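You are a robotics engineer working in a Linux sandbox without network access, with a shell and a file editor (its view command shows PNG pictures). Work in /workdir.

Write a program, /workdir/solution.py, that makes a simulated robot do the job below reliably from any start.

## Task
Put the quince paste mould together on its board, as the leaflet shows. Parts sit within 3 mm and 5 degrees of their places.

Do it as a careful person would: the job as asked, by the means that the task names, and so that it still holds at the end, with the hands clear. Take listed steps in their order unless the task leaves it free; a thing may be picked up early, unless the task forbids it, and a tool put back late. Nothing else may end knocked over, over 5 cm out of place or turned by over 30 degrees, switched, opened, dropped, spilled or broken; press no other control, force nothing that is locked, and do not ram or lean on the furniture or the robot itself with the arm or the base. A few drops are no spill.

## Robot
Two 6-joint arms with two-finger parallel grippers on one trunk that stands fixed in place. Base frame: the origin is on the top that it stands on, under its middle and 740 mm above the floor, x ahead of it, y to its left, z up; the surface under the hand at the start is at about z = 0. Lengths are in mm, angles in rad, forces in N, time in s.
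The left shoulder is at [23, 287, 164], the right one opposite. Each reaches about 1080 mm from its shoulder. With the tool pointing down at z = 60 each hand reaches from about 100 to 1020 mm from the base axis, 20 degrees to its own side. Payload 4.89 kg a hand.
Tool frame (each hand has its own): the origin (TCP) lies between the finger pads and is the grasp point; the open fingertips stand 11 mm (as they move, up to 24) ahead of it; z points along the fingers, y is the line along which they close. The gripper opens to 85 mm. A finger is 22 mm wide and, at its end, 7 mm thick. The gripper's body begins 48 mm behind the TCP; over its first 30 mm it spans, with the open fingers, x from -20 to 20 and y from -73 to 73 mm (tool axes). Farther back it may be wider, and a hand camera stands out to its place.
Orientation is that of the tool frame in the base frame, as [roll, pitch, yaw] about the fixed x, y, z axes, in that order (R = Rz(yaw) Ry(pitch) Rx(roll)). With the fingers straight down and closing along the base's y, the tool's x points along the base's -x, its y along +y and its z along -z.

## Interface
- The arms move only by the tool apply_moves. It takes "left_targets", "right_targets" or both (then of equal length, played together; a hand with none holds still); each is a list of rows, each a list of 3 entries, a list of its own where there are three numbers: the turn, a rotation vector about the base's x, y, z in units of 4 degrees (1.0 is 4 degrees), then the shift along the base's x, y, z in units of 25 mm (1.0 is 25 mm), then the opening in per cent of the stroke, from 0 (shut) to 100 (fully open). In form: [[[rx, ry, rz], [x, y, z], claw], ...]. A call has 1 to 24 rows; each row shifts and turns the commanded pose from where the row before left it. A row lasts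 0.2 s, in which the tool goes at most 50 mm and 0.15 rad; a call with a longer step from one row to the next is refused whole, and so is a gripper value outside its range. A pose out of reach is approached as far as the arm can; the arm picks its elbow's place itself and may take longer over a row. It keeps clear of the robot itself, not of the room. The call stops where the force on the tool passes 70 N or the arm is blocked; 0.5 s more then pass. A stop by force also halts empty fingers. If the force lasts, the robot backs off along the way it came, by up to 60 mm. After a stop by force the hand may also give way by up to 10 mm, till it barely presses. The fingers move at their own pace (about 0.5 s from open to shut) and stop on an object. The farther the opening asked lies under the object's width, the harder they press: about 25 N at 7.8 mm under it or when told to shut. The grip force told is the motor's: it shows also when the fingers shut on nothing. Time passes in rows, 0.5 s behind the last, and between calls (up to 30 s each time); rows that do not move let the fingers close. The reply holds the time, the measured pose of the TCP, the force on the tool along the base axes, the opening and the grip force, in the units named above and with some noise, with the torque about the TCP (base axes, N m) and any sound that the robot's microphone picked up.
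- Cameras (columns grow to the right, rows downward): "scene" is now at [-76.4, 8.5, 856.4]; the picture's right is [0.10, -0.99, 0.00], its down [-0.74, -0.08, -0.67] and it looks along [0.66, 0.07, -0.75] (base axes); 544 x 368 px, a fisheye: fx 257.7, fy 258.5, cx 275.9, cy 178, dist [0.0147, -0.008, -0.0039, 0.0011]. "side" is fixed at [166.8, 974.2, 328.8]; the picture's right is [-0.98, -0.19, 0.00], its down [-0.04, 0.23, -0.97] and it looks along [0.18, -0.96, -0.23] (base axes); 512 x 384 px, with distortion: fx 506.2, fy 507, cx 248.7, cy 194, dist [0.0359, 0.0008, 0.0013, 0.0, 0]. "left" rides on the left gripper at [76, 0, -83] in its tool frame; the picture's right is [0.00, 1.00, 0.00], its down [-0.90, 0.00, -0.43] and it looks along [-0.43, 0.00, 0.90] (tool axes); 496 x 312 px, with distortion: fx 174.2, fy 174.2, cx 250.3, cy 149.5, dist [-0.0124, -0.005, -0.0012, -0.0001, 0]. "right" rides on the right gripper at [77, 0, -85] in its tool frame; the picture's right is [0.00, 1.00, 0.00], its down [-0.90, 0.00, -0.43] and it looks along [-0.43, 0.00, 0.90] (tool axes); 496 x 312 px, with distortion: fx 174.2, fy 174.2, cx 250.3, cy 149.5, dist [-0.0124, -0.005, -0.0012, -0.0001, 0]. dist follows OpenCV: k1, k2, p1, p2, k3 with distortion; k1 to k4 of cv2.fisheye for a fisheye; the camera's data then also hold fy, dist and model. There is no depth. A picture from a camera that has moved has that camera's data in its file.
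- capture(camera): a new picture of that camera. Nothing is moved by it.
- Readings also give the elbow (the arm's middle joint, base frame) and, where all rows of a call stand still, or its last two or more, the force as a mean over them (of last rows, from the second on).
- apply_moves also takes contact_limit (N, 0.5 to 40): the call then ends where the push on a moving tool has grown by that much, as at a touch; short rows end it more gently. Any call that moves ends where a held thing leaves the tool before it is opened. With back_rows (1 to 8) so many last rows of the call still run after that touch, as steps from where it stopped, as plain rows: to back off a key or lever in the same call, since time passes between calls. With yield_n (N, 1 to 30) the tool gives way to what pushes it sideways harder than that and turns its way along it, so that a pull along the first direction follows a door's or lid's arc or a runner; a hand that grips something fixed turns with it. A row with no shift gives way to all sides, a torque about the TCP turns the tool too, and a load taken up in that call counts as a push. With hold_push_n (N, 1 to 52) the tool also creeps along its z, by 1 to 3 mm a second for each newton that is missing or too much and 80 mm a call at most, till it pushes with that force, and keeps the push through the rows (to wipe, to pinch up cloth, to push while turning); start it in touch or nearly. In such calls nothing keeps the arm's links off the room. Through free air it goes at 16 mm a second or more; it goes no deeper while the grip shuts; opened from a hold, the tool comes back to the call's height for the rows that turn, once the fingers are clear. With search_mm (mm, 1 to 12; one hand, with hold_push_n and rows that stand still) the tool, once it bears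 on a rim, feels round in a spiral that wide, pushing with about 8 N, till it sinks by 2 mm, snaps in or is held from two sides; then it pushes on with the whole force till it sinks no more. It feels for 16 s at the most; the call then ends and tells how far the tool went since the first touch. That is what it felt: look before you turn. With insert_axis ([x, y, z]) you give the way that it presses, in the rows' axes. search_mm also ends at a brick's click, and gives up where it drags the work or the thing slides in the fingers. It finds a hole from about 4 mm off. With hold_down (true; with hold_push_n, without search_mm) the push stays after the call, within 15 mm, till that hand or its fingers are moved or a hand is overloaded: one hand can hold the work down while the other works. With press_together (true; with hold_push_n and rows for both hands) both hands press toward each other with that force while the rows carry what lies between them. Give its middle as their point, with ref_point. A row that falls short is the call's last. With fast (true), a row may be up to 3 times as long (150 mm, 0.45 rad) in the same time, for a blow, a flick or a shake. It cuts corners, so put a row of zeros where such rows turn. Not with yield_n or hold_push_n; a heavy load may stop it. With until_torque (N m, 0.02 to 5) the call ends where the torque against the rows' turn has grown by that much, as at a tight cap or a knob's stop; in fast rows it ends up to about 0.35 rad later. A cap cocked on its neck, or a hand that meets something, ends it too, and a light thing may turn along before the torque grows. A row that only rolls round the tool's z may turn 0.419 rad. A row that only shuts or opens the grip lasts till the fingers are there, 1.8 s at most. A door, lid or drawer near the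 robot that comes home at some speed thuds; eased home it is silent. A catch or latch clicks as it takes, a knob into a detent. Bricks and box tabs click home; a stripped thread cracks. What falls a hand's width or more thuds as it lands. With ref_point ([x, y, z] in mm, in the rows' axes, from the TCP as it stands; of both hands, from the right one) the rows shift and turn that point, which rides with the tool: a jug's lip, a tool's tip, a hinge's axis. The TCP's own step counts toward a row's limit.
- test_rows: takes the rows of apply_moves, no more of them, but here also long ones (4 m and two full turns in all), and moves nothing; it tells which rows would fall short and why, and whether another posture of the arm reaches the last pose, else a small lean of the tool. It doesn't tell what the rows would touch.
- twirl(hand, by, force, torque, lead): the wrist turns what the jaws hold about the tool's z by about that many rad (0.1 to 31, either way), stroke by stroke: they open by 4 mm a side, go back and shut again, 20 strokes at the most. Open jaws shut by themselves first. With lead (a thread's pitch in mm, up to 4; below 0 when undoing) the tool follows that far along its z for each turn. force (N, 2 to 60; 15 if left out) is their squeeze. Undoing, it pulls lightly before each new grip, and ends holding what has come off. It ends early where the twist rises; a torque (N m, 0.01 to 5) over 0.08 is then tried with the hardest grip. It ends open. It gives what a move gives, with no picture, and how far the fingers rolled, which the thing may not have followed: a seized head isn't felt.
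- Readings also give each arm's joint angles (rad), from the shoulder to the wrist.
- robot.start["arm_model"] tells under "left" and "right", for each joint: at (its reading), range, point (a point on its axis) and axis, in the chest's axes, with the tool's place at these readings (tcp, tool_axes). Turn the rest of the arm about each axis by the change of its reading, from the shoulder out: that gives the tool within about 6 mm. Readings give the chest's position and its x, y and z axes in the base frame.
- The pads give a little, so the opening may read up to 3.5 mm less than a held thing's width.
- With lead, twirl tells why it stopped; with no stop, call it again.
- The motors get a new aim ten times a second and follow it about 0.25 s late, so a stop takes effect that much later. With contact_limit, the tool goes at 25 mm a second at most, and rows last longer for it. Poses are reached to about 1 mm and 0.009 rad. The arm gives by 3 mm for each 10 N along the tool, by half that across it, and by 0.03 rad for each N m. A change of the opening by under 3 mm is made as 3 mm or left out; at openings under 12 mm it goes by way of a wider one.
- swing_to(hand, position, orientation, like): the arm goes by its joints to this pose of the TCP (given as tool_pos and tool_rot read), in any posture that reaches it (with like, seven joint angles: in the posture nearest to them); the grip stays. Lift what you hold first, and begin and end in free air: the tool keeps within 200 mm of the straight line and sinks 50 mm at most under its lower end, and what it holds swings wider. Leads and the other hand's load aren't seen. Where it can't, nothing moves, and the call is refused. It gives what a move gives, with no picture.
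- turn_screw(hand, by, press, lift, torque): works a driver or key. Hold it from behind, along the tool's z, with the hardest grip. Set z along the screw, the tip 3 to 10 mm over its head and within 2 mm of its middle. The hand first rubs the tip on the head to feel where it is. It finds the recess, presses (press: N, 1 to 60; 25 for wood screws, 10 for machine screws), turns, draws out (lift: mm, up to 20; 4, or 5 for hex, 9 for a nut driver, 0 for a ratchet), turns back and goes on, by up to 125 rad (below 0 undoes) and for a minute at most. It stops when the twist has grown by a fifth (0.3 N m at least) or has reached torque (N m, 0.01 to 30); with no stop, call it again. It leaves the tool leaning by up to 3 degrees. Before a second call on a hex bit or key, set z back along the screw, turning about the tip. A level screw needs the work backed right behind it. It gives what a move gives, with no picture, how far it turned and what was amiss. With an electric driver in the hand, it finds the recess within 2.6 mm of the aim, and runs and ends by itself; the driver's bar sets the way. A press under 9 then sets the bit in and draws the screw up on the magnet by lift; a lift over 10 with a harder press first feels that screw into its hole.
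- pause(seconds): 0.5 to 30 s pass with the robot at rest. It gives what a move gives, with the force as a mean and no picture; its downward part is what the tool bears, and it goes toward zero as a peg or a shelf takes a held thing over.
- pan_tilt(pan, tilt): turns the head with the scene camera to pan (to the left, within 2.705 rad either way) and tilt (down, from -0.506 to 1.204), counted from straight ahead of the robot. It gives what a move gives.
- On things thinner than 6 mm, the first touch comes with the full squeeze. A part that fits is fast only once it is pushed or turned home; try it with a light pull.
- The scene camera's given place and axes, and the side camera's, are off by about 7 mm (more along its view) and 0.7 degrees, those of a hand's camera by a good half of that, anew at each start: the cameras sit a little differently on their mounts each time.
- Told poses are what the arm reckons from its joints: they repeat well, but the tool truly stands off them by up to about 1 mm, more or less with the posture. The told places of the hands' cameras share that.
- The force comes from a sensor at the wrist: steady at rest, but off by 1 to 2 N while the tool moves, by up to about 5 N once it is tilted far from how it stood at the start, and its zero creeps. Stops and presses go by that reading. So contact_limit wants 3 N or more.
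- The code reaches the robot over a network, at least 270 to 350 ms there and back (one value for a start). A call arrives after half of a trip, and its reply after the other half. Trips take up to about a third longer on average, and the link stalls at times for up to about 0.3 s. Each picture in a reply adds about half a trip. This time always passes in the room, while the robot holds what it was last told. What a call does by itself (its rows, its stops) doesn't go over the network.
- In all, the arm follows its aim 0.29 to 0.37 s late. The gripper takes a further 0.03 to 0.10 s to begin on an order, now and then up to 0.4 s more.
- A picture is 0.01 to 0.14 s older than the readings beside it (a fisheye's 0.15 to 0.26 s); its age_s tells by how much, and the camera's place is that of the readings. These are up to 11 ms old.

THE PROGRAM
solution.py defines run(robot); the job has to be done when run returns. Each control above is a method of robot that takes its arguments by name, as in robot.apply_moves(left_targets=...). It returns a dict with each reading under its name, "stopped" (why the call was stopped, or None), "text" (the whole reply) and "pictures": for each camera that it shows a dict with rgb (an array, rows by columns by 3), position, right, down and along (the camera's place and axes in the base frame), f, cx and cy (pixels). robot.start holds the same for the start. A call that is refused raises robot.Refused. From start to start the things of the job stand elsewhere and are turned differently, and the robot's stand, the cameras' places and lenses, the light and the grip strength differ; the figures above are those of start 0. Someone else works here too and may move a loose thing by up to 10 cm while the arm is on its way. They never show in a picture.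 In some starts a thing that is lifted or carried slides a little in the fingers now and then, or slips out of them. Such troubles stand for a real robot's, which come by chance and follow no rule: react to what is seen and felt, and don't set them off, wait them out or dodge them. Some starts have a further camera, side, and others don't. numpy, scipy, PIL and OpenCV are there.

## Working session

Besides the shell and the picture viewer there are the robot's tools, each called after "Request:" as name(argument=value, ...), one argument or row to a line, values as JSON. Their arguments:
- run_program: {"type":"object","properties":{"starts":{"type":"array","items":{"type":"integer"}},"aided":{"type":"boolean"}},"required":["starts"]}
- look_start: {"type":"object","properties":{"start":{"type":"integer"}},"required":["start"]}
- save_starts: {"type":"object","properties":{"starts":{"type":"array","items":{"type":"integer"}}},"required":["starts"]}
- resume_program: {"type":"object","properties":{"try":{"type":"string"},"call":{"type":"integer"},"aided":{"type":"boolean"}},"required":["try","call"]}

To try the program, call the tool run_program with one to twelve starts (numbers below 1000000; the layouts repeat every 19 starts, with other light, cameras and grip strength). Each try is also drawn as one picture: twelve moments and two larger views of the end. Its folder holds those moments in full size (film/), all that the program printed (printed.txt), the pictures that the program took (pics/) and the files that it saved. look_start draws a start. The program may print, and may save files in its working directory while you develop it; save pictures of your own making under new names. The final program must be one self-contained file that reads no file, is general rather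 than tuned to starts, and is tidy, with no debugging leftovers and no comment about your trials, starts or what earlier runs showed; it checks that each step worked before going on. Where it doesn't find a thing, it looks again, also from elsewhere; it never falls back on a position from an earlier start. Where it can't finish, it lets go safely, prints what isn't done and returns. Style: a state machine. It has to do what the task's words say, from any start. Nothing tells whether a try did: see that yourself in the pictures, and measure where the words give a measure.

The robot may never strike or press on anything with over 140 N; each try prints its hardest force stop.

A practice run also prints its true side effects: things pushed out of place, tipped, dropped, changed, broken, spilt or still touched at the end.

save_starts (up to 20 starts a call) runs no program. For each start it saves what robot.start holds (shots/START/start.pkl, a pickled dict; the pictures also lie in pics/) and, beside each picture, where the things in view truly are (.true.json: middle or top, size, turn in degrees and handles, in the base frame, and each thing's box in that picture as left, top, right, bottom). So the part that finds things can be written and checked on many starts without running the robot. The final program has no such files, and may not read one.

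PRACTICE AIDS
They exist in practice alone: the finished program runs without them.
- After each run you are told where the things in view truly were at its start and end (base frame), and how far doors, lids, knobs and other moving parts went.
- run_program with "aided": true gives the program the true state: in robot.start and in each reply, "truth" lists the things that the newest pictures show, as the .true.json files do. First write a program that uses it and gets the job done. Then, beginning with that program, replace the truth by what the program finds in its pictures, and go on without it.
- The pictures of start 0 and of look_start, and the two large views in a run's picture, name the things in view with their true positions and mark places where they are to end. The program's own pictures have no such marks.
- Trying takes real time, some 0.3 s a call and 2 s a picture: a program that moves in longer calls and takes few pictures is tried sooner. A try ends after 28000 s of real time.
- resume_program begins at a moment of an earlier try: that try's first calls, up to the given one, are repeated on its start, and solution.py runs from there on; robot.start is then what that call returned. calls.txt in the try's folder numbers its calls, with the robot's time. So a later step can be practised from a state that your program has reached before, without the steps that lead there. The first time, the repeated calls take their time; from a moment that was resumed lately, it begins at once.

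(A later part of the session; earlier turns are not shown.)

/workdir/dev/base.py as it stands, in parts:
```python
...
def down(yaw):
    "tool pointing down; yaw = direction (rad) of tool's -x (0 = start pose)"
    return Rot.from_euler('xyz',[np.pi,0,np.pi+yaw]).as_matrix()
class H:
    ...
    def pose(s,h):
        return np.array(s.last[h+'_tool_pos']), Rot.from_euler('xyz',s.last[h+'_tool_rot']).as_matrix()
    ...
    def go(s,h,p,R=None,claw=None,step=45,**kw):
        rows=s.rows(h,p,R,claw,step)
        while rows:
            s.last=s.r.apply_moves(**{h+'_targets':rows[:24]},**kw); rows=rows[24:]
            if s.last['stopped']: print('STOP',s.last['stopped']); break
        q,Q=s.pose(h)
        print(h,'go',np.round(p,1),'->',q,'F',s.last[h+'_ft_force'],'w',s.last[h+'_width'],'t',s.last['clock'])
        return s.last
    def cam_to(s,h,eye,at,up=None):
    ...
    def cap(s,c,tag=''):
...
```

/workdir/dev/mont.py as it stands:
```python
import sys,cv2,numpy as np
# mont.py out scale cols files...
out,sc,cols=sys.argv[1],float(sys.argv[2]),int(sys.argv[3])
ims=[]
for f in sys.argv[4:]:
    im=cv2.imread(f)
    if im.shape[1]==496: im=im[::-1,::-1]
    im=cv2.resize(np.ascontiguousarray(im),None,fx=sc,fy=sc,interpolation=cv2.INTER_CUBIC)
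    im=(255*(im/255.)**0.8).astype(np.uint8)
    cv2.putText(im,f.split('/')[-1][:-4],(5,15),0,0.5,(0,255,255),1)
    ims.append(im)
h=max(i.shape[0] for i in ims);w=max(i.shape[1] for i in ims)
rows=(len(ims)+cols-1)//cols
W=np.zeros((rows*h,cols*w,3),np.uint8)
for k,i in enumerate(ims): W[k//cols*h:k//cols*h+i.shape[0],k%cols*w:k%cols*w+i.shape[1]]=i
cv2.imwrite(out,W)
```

View /workdir/v/a.png

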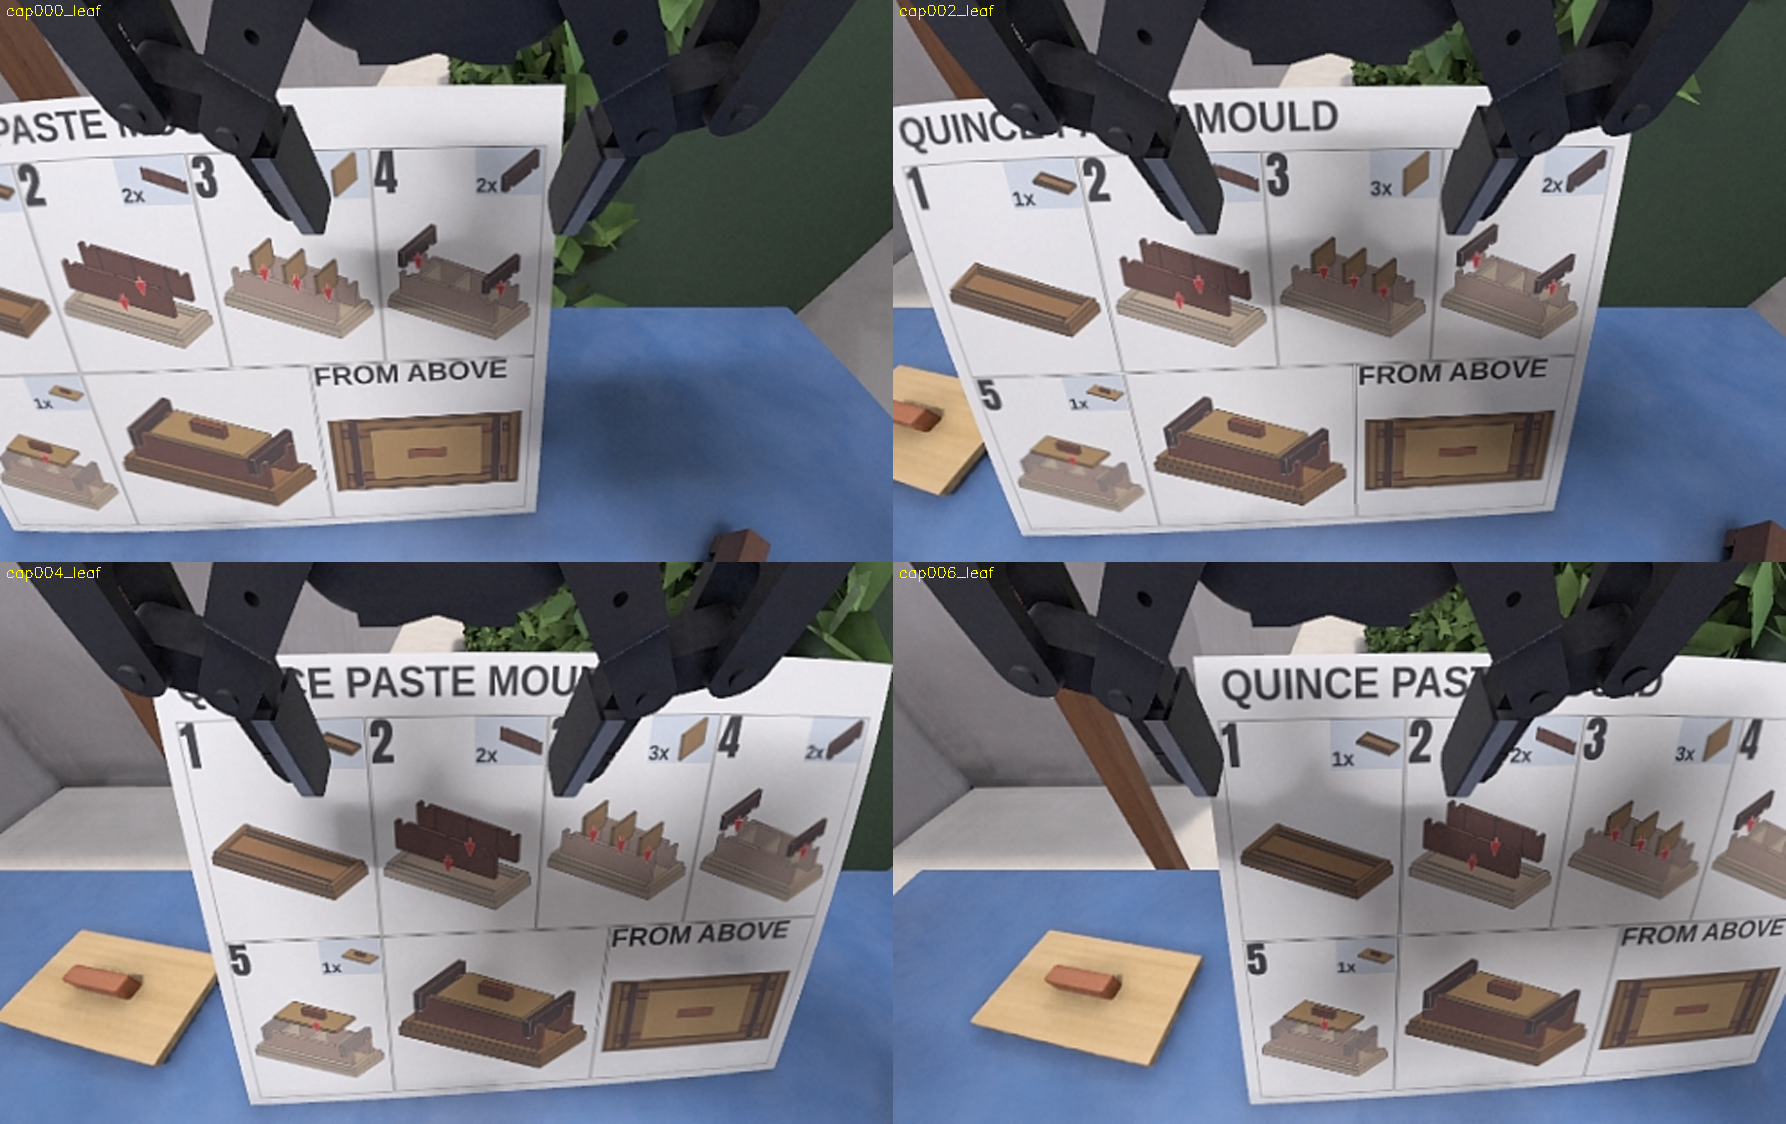

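View /workdir/v/c.png

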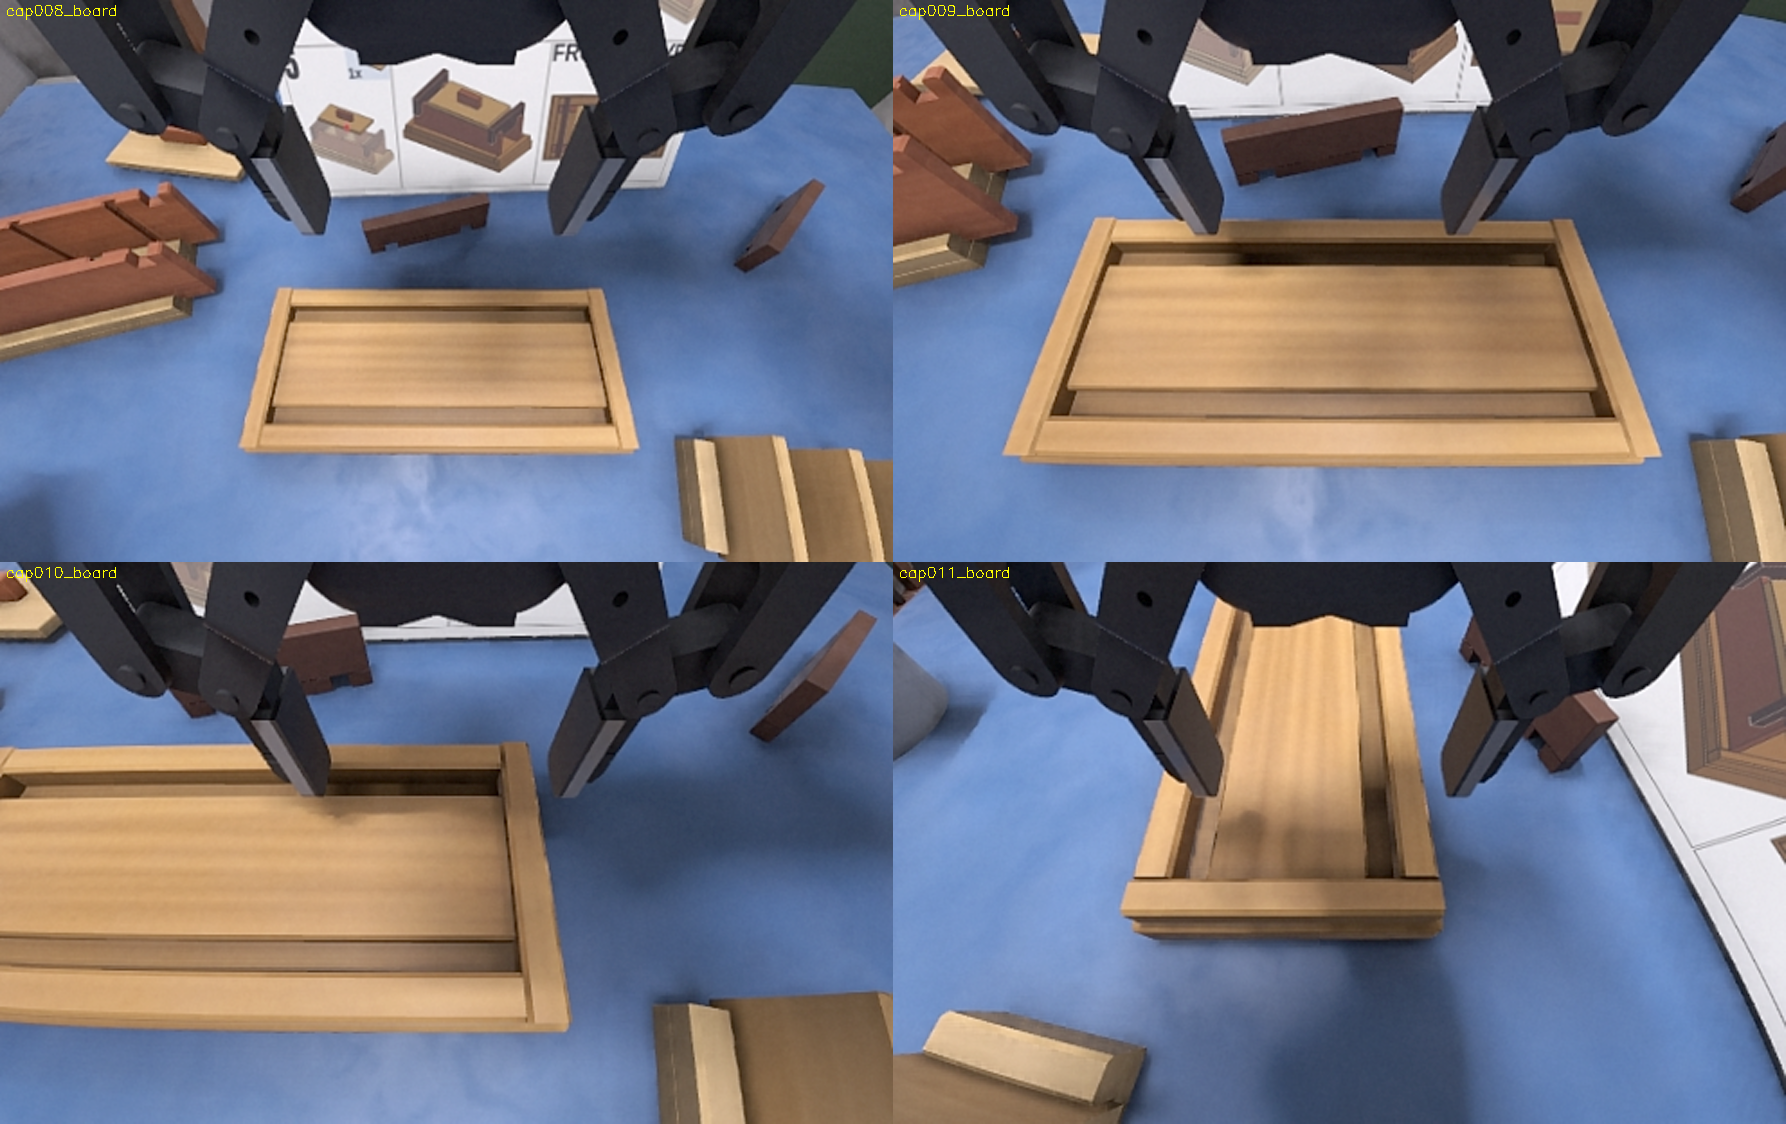

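View /workdir/v/d.png

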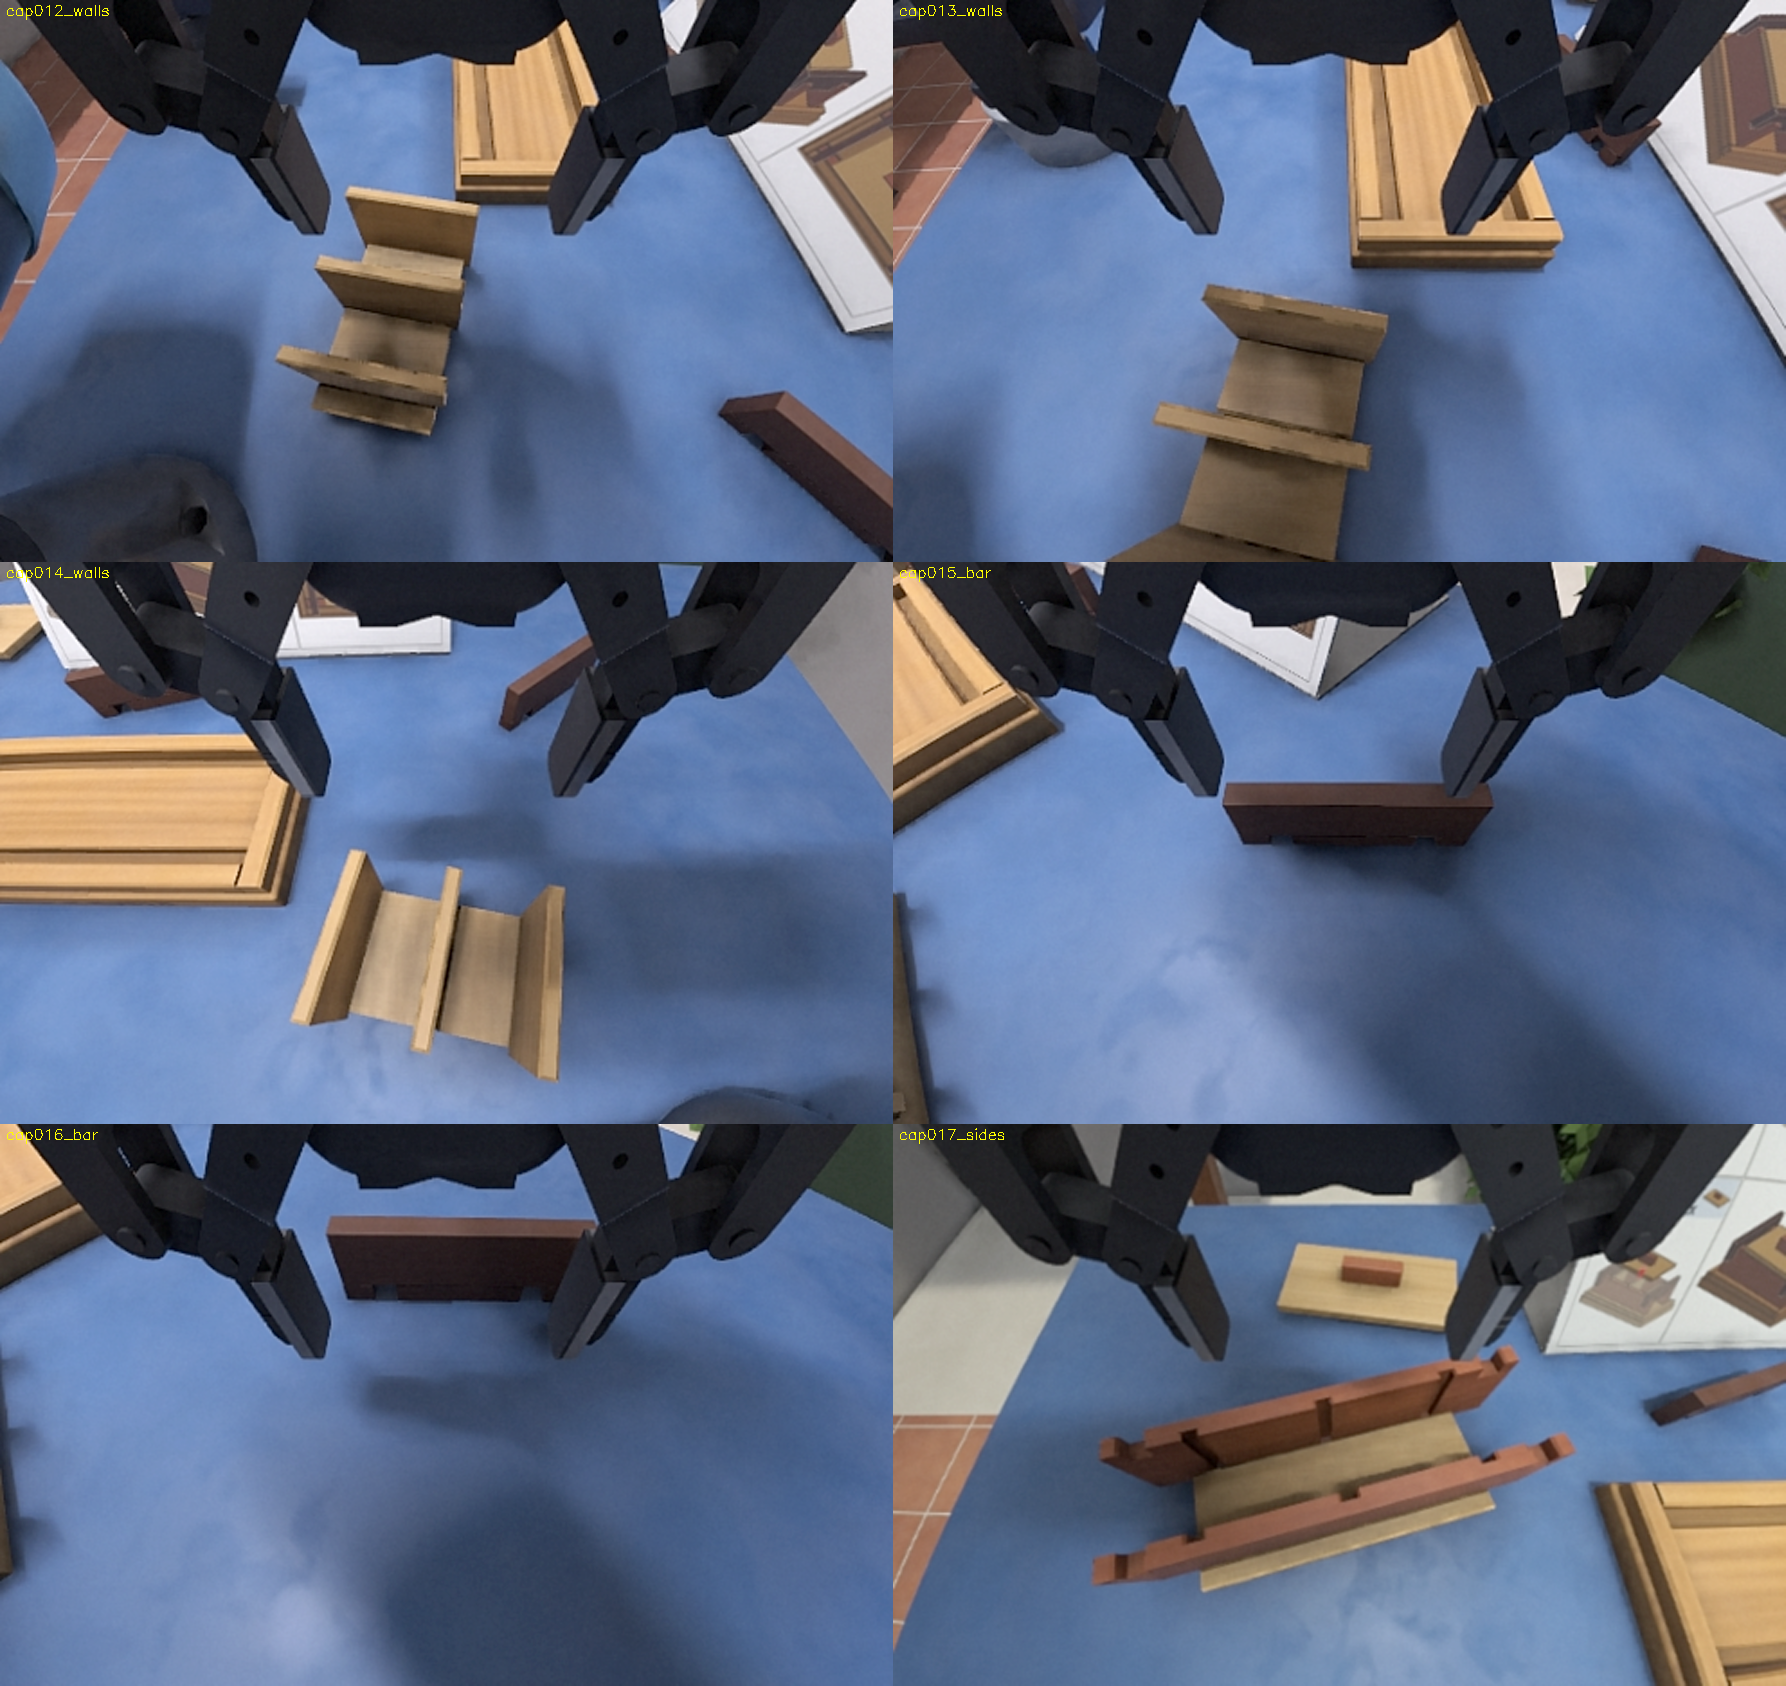

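View /workdir/v/e.png

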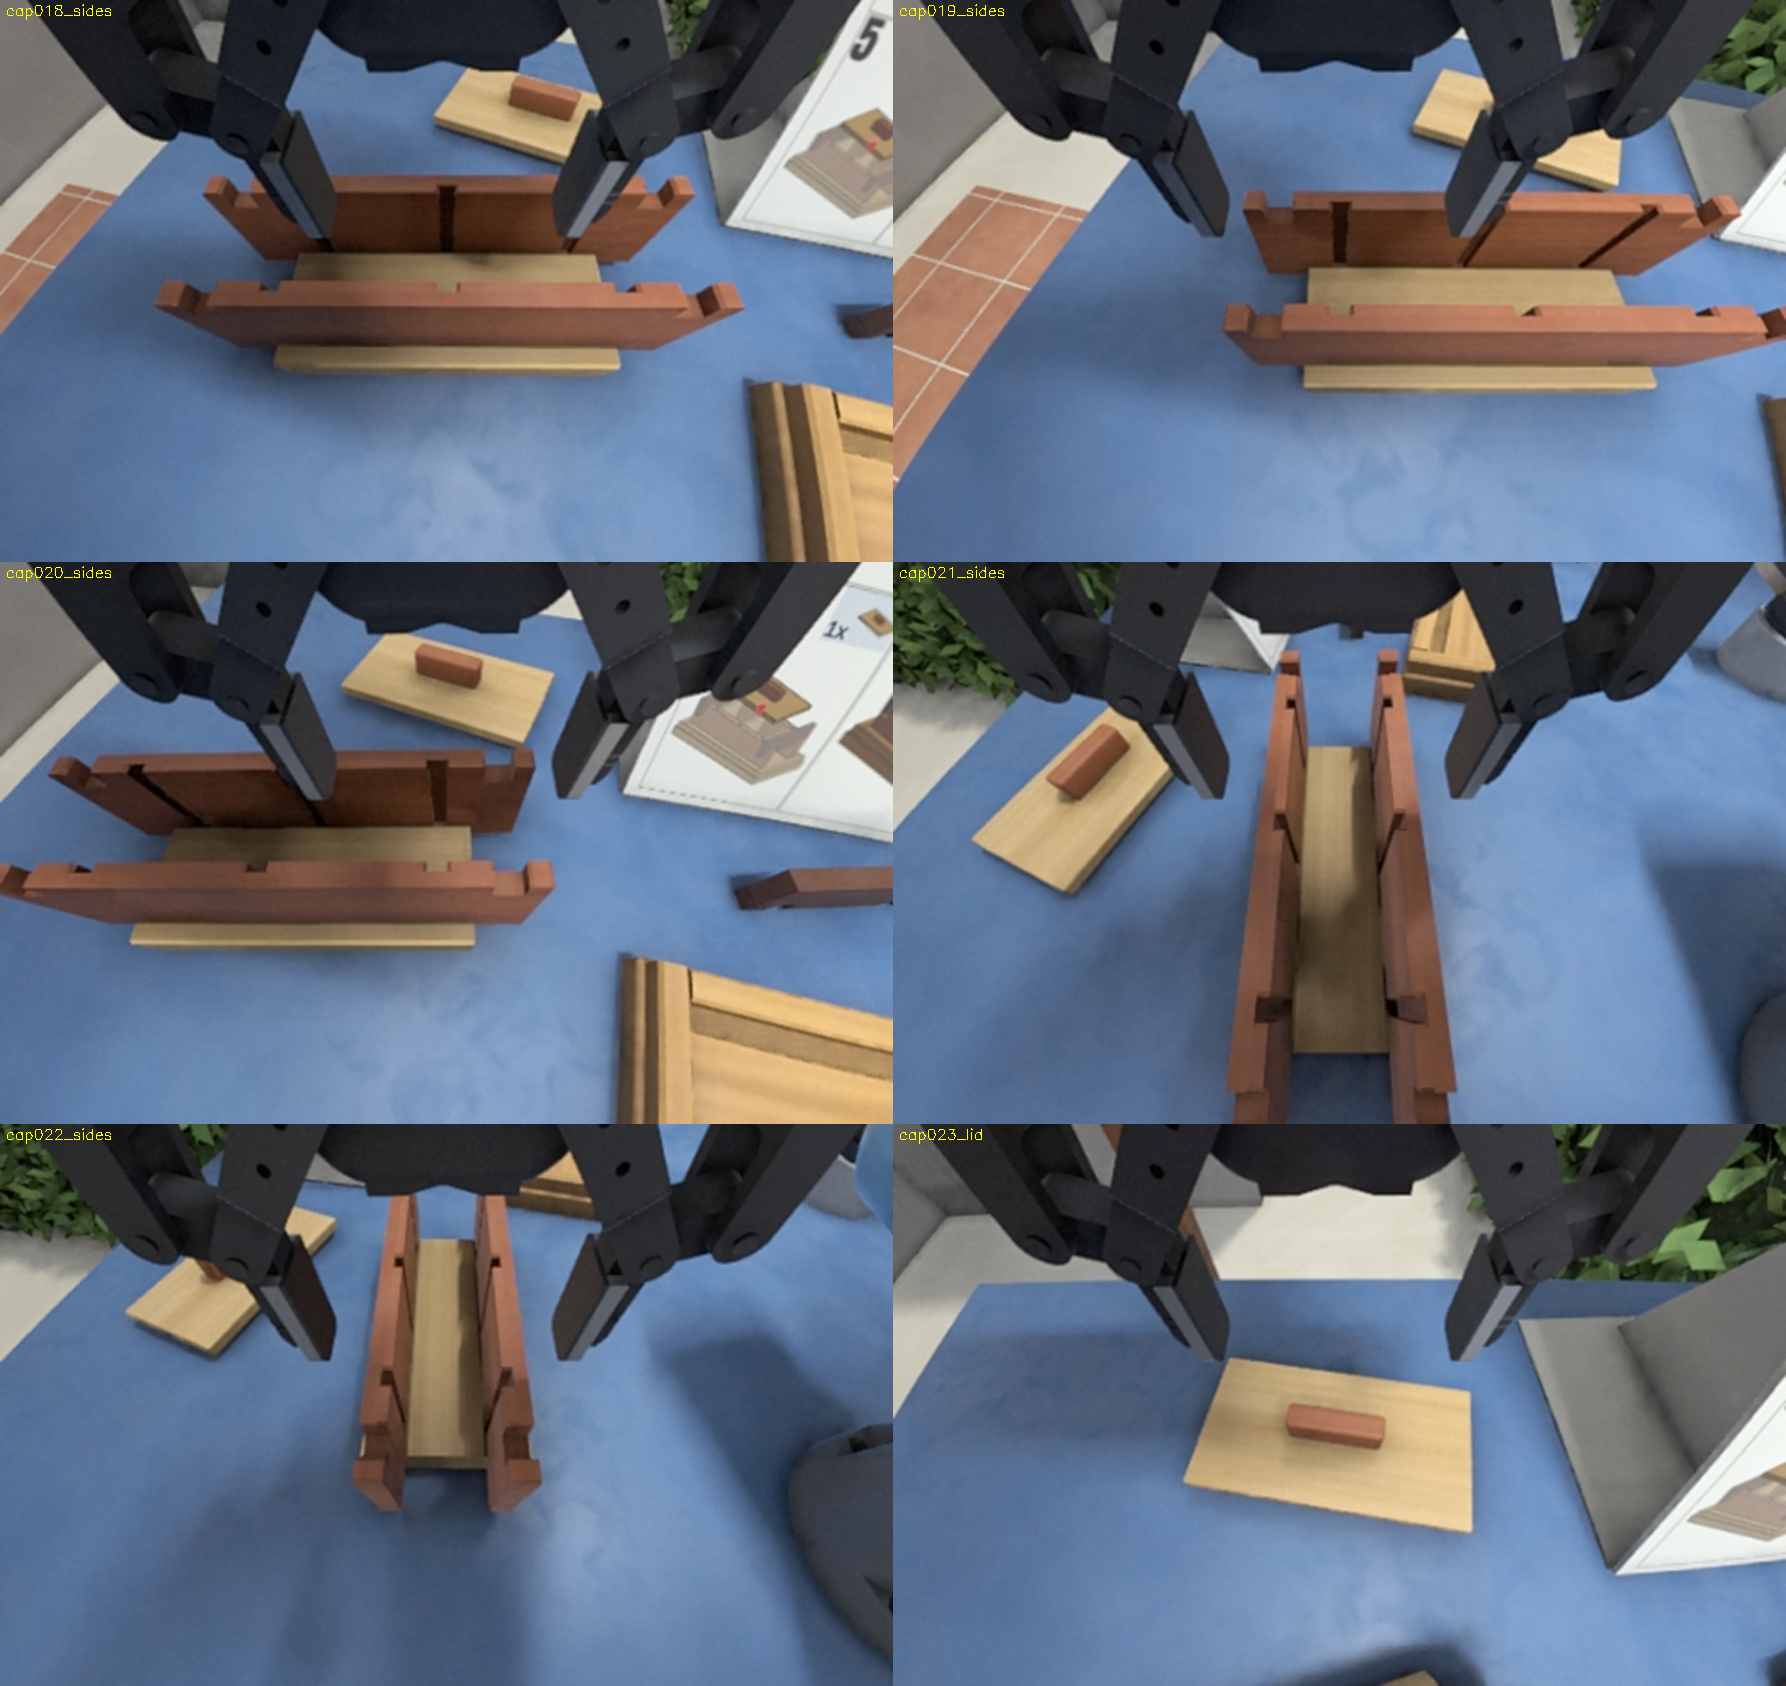

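```bash
cd /workdir/dev; cat > e2.py <<'EOF'
def T(r,name):
    return [t for t in r['truth'] if t['name']==name]
def run(robot):
    h=H(robot); d=np.radians
    h.go('left',[400,450,300],down(0))
    h.go('right',[350,-250,200],down(0))
    # board close
    for eye,at,up in (([310,-230,90],[310,-140,30],[0,1,1]),([270,-190,90],[270,-130,30],[0,1,1]),([200,-120,90],[270,-120,30],[1,0,1]),([190,-200,75],[250,-140,30],[1,1,1])):
        at=np.array(at,float)
        p,R=h.cam_to('right',np.array(eye,float),at,up)
        print(p)
        if p[2]<65: p[2]=65
        h.go('right',p+[0,0,60],R); h.go('right',p,R); h.cap('right','board'); h.go('right',p+[0,0,60],R)
    for yaw in (0,90,-90,45):
        for z in (60,130):
            h.go('right',[310,0,z],down(d(yaw)));h.cap('right','board')
    h.go('right',[350,-150,200],down(0))
    # side
    h.go('left',[414,360,150],down(d(-75)),claw=45)
    h.go('left',[414,360,70],down(d(-75))); h.cap('left','pre')
    h.go('left',[414,360,70],down(d(-75)),claw=0); print(h.last['text']); h.cap('left','held')
    h.go('left',[414,360,200],down(d(-75))); h.cap('left','held')
    h.go('left',[380,100,280],down(d(-90))); print(h.last['text']); h.cap('left','held')
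    for eye,at in (([260,100,250],[380,100,250]),([300,0,260],[380,0,260]),([310,10,330],[380,10,280]),([300,10,190],[380,10,230])):
        p,R=h.cam_to('right',np.array(eye,float),np.array(at,float),[0,0,1])
        print(p)
        if p[0]>345: p[0]=345
        h.go('right',p-[40,0,0],R);h.go('right',p,R); h.cap('right','sideface')
    h.go('right',p-[60,100,0],R)
    h.go('right',[350,-250,200],down(0))
    h.go('left',[414,360,200],down(d(-75)))
    h.go('left',[414,360,100],down(d(-75)))
    h.go('left',[414,360,69],down(d(-75)),contact_limit=8)
    h.go('left',h.pose('left')[0],None,claw=45)
    h.go('left',[414,360,200],down(d(-75)))
    # lid
    h.go('left',[587,316,100],down(d(-99)),claw=60)
    h.go('left',[587,316,38],down(d(-99))); h.cap('left','pre')
    h.go('left',[587,316,38],down(d(-99)),claw=0); print(h.last['text'])
    h.go('left',[587,316,250],down(d(-99))); h.cap('left','held')
    h.go('left',[400,300,300],down(d(-90)))
    h.go('left',[400,100,300],down(d(-90)))
    for eye,at in (([260,100,275],[400,100,275]),([260,100,210],[400,100,275]),([260,50,350],[400,100,275])):
        p,R=h.cam_to('right',np.array(eye,float),np.array(at,float),[0,0,1])
        print(p)
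        if p[0]>320: p[0]=320
        h.go('right',p-[40,0,0],R);h.go('right',p,R); h.cap('right','lidface')
    h.go('right',p-[60,100,0],R)
    h.go('right',[350,-250,200],down(0))
    h.go('left',[400,300,300],down(d(-90)))
    h.go('left',[587,316,60],down(d(-99)))
    h.go('left',[587,316,35],down(d(-99)),contact_limit=8)
    h.go('left',h.pose('left')[0],None,claw=60)
    h.go('left',[587,316,200],down(d(-99)))
    h.go('left',[400,300,250],down(d(-90)),claw=100)
    # wall, bar
    for (x,y,z,yaw,tag) in ((213,-208,62,-11,'wall'),(457,-362,32,-47,'bar')):
        h.go('right',[x,y,150],down(d(yaw)),claw=35)
        h.go('right',[x,y,z],down(d(yaw))); h.cap('right','pre')
        h.go('right',[x,y,z],down(d(yaw)),claw=0); print(h.last['text'])
        h.go('right',[x,y,200],down(d(yaw))); h.cap('right','held')
        h.go('right',[350,-100,280],down(0)); h.cap('right','held')
        for eye,at in (([350,20,260],[350,-100,260]),([370,20,200],[350,-100,250]),([390,20,300],[390,-100,260])):
            p,R=h.cam_to('left',np.array(eye,float),np.array(at,float),[0,0,1])
            print(p)
            if p[1]<-45: p[1]=-45
            h.go('left',p+[0,40,0],R);h.go('left',p,R); h.cap('left',tag+'face')
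        h.go('left',p+[0,150,0],R)
        h.go('right',[x,y,200],down(d(yaw)))
        h.go('right',[x,y,z+25],down(d(yaw)))
        h.go('right',[x,y,z-1],down(d(yaw)),contact_limit=8)
        h.go('right',h.pose('right')[0],None,claw=35)
        h.go('right',[x,y,200],down(d(yaw)))
EOF
cat base.py e2.py > ../solution.py
```

```text
(no output)
```

Request:
run_program(
  starts=[3],
  aided=true,
)

```text
start 3: the program ran to its end; ended at 203 s after 134 calls; force stops 0; side effects: none; picture: runs/004_start3/film.png
truly, at the start (base frame, mm): mould side middle [414.0, 360.0, 47.0], turned -75.0 degrees; mould side middle [352.0, 343.0, 47.0], turned 105.0 degrees; cross wall middle [213.0, -208.0, 43.0], turned -11.0 degrees; cross wall middle [204.0, -257.0, 43.0], turned -11.0 degrees; cross wall middle [195.0, -306.0, 43.0], turned -11.0 degrees; dark tie bar middle [457.0, -362.0, 21.0], turned 133.0 degrees; dark tie bar middle [454.0, 13.0, 21.0], turned -74.0 degrees; mould lid middle [587.0, 316.0, 19.0], turned 81.0 degrees; leaflet middle [610.0, -52.0, 133.0], turned -87.0 degrees; long rack middle [383.0, 351.0, 13.0], turned -75.0 degrees; mould board middle [310.0, 0.0, 17.0], turned -90.0 degrees; short rack middle [204.0, -257.0, 13.0], turned -11.0 degrees
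truly, at the end (base frame, mm): mould side middle [414.0, 360.0, 47.0], turned -75.0 degrees; mould side middle [352.0, 343.0, 47.0], turned 105.0 degrees; cross wall middle [213.0, -208.0, 43.0], turned -11.0 degrees; cross wall middle [204.0, -257.0, 43.0], turned -11.0 degrees; cross wall middle [195.0, -306.0, 43.0], turned -11.0 degrees; dark tie bar middle [458.0, -362.0, 21.0], turned 133.0 degrees; dark tie bar middle [454.0, 13.0, 21.0], turned -74.0 degrees; mould lid middle [588.0, 316.0, 19.0], turned 81.0 degrees; mould board middle [310.0, 0.0, 17.0], turned -90.0 degrees; short rack middle [204.0, -257.0, 13.0], turned -11.0 degrees; leaflet middle [610.0, -52.0, 133.0], turned -87.0 degrees; long rack middle [383.0, 351.0, 13.0], turned -75.0 degrees
] F [-0.4, -0.9, 0.4] w 30.0 t 166.8
right go [ 213 -208  200] -> [ 213.4 -207.8  198.4] F [-0.4, -0.3, 0.3] w 30.0 t 168.6
right go [ 457 -362  150] -> [ 456.9 -362.2  149.6] F [-0.3, -0.9, 0.1] w 30.0 t 171.0
right go [ 457 -362   32] -> [ 456.8 -361.9   32.8] F [-0.1, -0.9, 1.3] w 30.0 t 172.6
right go [ 457 -362   32] -> [ 457.6 -361.7   32.9] F [-1.3, -0.6, 3.9] w 14.0 t 174.3
clock: 174.3
left_tool_pos: [390.2, 104.6, 297.6]
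left_tool_rot: [-3.14, 0.803, 1.574]
left_ft_force: [0.6, -0.3, -1.5]
left_moment: [-0.11, 0.02, -0.06]
left_width: 85.2
left_grasp_force: 0.0
left_joint angles: [0.021, -0.351, 0.0, 2.178, 1.85, 0.768, -1.538]
left_elbow: [-86.0, 416.1, 563.0]
right_tool_pos: [457.6, -361.7, 32.9]
right_tool_rot: [-3.138, -0.002, 2.323]
right_ft_force: [-1.3, -0.6, 3.9]
right_moment: [0.27, 0.1, 0.01]
right_width: 14.0
right_grasp_force: 21.5
right_joint angles: [-0.194, 0.099, 0.0, 2.391, 2.487, 1.573, 0.625]
right_elbow: [103.1, -421.1, 587.1]
right joints allow a turn about the tool's z of: [2.443, -3.665]
chest position: [0.1, -0.0, 164.0]
chest axes: [[1.0, 0.0, 0.0], [0.0, 1.0, 0.0], [0.0, 0.0, 1.0]]
head pan, tilt: [-0.18, 0.806]
right go [ 457 -362  200] -> [ 456.4 -362.8  199.1] F [-0.4, -0.2, -0.3] w 14.0 t 176.1
right go [ 350 -100  280] -> [349.3 -99.6 280.2] F [-0.1, -1.4, -0.4] w 14.0 t 179.0
[350.         -87.61237517 292.93291226]
left go [350.   -5.  292.9] -> [350.1  -4.8 292.9] F [1.0, 0.3, -1.7] w 85.2 t 181.1
left go [350.  -45.  292.9] -> [349.6 -45.1 292.7] F [1.2, 0.2, -2.0] w 85.2 t 182.3
[355.69491147 -65.83053118 271.3686511 ]
left go [355.7  -5.  271.4] -> [355.3  -8.2 273.5] F [1.1, -0.1, -1.6] w 85.2 t 184.4
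left go [355.7 -45.  271.4] -> [356.  -45.  271.1] F [1.2, -0.6, -1.3] w 85.2 t 186.2
[390.         -92.50436426 297.21288282]
left go [390.   -5.  297.2] -> [390.1  -4.6 297.4] F [0.5, -0.1, -1.7] w 85.2 t 189.0
left go [390.  -45.  297.2] -> [389.8 -45.  296.8] F [1.1, 0.2, -1.2] w 85.2 t 190.2
left go [390.  105.  297.2] -> [389.5 104.5 297.9] F [0.8, -0.6, -1.4] w 85.2 t 192.6
right go [ 457 -362  200] -> [ 457.2 -362.6  200.2] F [-0.2, -0.9, -0.2] w 14.0 t 195.0
right go [ 457 -362   57] -> [ 457.3 -361.8   57. ] F [-0.3, -0.8, 0.2] w 14.0 t 196.8
right go [ 457 -362   31] -> [ 456.9 -361.6   32.6] F [-1.9, 0.1, 4.3] w 14.0 t 198.8
right go [ 456.9 -361.6   32.6] -> [ 457.  -361.7   32.5] F [0.1, -0.4, 0.0] w 29.2 t 200.8
right go [ 457 -362  200] -> [ 456.9 -362.9  199.3] F [0.1, -0.9, 0.4] w 29.2 t 202.6
```

```bash
cd /workdir; R=runs/004_start3; ls $R/*.png | xargs -n1 basename | tr '\n' ' '; grep -E "go|STOP" $R/printed.txt | grep -E "w (1?[0-9]|2[0-9])\.|STOP" | cut -c1-120 | head -50; python3 dev/mont.py v/a.png 1.8 2 $R/cap00[0-3]*.png;  python3 dev/mont.py v/b.png 1.8 2 $R/*sideface*.png $R/cap01[35]*.png; python3 dev/mont.py v/c.png 1.3 3 $R/*lidface*.png $R/*wallface*.png $R/*barface*.png
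```

```text
cap000_board.png cap001_board.png cap002_board.png cap003_board.png cap004_board.png cap005_board.png cap006_board.png cap007_board.png cap008_board.png cap009_board.png cap010_board.png cap011_board.png cap012_pre.png cap013_held.png cap014_held.png cap015_held.png cap016_sideface.png cap017_sideface.png cap018_sideface.png cap019_sideface.png cap020_pre.png cap021_held.png cap022_lidface.png cap023_lidface.png cap024_lidface.png cap025_pre.png cap026_held.png cap027_held.png cap028_wallface.png cap029_wallface.png cap030_wallface.png cap031_pre.png cap032_held.png cap033_held.png cap034_barface.png cap035_barface.png cap036_barface.png film.png left go [414 360  70] -> [414.2 360.2  70.5] F [-1.5, 0.7, 3.1] w 12.0 t 61.4
left go [414 360 200] -> [413.  360.5 198.7] F [-0.3, -0.4, -1.6] w 12.0 t 63.5
left go [380 100 280] -> [379.9  99.5 280.4] F [-0.3, -0.1, -1.3] w 12.0 t 66.4
left go [414 360 200] -> [412.9 359.5 200.2] F [-0.7, -0.3, -1.2] w 12.0 t 89.1
left go [414 360 100] -> [414.6 360.4 100.5] F [-0.3, -0.7, -1.0] w 12.0 t 90.7
STOP stopped in row 1 (left hand): the force on the tool changed by as much as was asked; the commanded pose now lies on
left go [414 360  69] -> [414.3 360.3  77. ] F [-0.1, -0.7, 0.9] w 12.0 t 92.9
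left go [587 316  38] -> [587.7 316.   40.2] F [-0.1, -3.3, 5.4] w 16.0 t 101.6
left go [587 316 250] -> [586.6 316.2 248.2] F [0.1, -0.5, -1.3] w 16.0 t 103.6
left go [400 300 300] -> [400.3 300.7 299.4] F [0.0, -0.2, -1.2] w 16.0 t 106.1
left go [400 100 300] -> [399.1 100.4 299.9] F [-0.3, -0.4, -1.2] w 16.0 t 108.2
left go [400 300 300] -> [400.3 299.4 299.7] F [-0.6, -0.4, -1.2] w 16.0 t 125.1
left go [587 316  60] -> [586.5 316.   60.8] F [-0.3, 0.0, -1.1] w 16.0 t 127.5
STOP stopped in row 1 (left hand): the force on the tool changed by as much as was asked; the commanded pose now lies on
left go [587 316  35] -> [587.4 315.8  45.3] F [0.2, -0.7, 0.8] w 16.0 t 129.5
right go [ 213 -208  150] -> [ 213.  -208.2  149.4] F [0.3, -0.6, 0.6] w 29.6 t 136.5
right go [ 213 -208   62] -> [ 213.  -208.4   62.9] F [0.4, -0.8, 0.4] w 29.6 t 137.9
right go [ 213 -208   62] -> [ 213.5 -207.1   62.9] F [-0.3, -1.4, 3.8] w 8.0 t 140.3
right go [ 213 -208  200] -> [ 212.  -207.7  198.5] F [0.0, -0.6, -0.4] w 8.0 t 142.1
right go [ 350 -100  280] -> [ 351.  -100.4  280.1] F [-0.2, -1.5, -0.5] w 8.0 t 144.7
right go [ 213 -208  200] -> [ 213.1 -208.4  200.2] F [0.0, -0.9, -0.2] w 8.0 t 161.3
right go [ 213 -208   87] -> [ 212.7 -207.7   87.5] F [-0.2, -1.1, 0.5] w 8.0 t 162.9
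right go [ 213 -208   61] -> [ 212.8 -207.9   62.6] F [-1.4, -1.8, 6.8] w 8.0 t 165.0
right go [ 457 -362   32] -> [ 457.6 -361.7   32.9] F [-1.3, -0.6, 3.9] w 14.0 t 174.3
right go [ 457 -362  200] -> [ 456.4 -362.8  199.1] F [-0.4, -0.2, -0.3] w 14.0 t 176.1
right go [ 350 -100  280] -> [349.3 -99.6 280.2] F [-0.1, -1.4, -0.4] w 14.0 t 179.0
right go [ 457 -362  200] -> [ 457.2 -362.6  200.2] F [-0.2, -0.9, -0.2] w 14.0 t 195.0
right go [ 457 -362   57] -> [ 457.3 -361.8   57. ] F [-0.3, -0.8, 0.2] w 14.0 t 196.8
right go [ 457 -362   31] -> [ 456.9 -361.6   32.6] F [-1.9, 0.1, 4.3] w 14.0 t 198.8
right go [ 456.9 -361.6   32.6] -> [ 457.  -361.7   32.5] F [0.1, -0.4, 0.0] w 29.2 t 200.8
right go [ 457 -362  200] -> [ 456.9 -362.9  199.3] F [0.1, -0.9, 0.4] w 29.2 t 202.6
```

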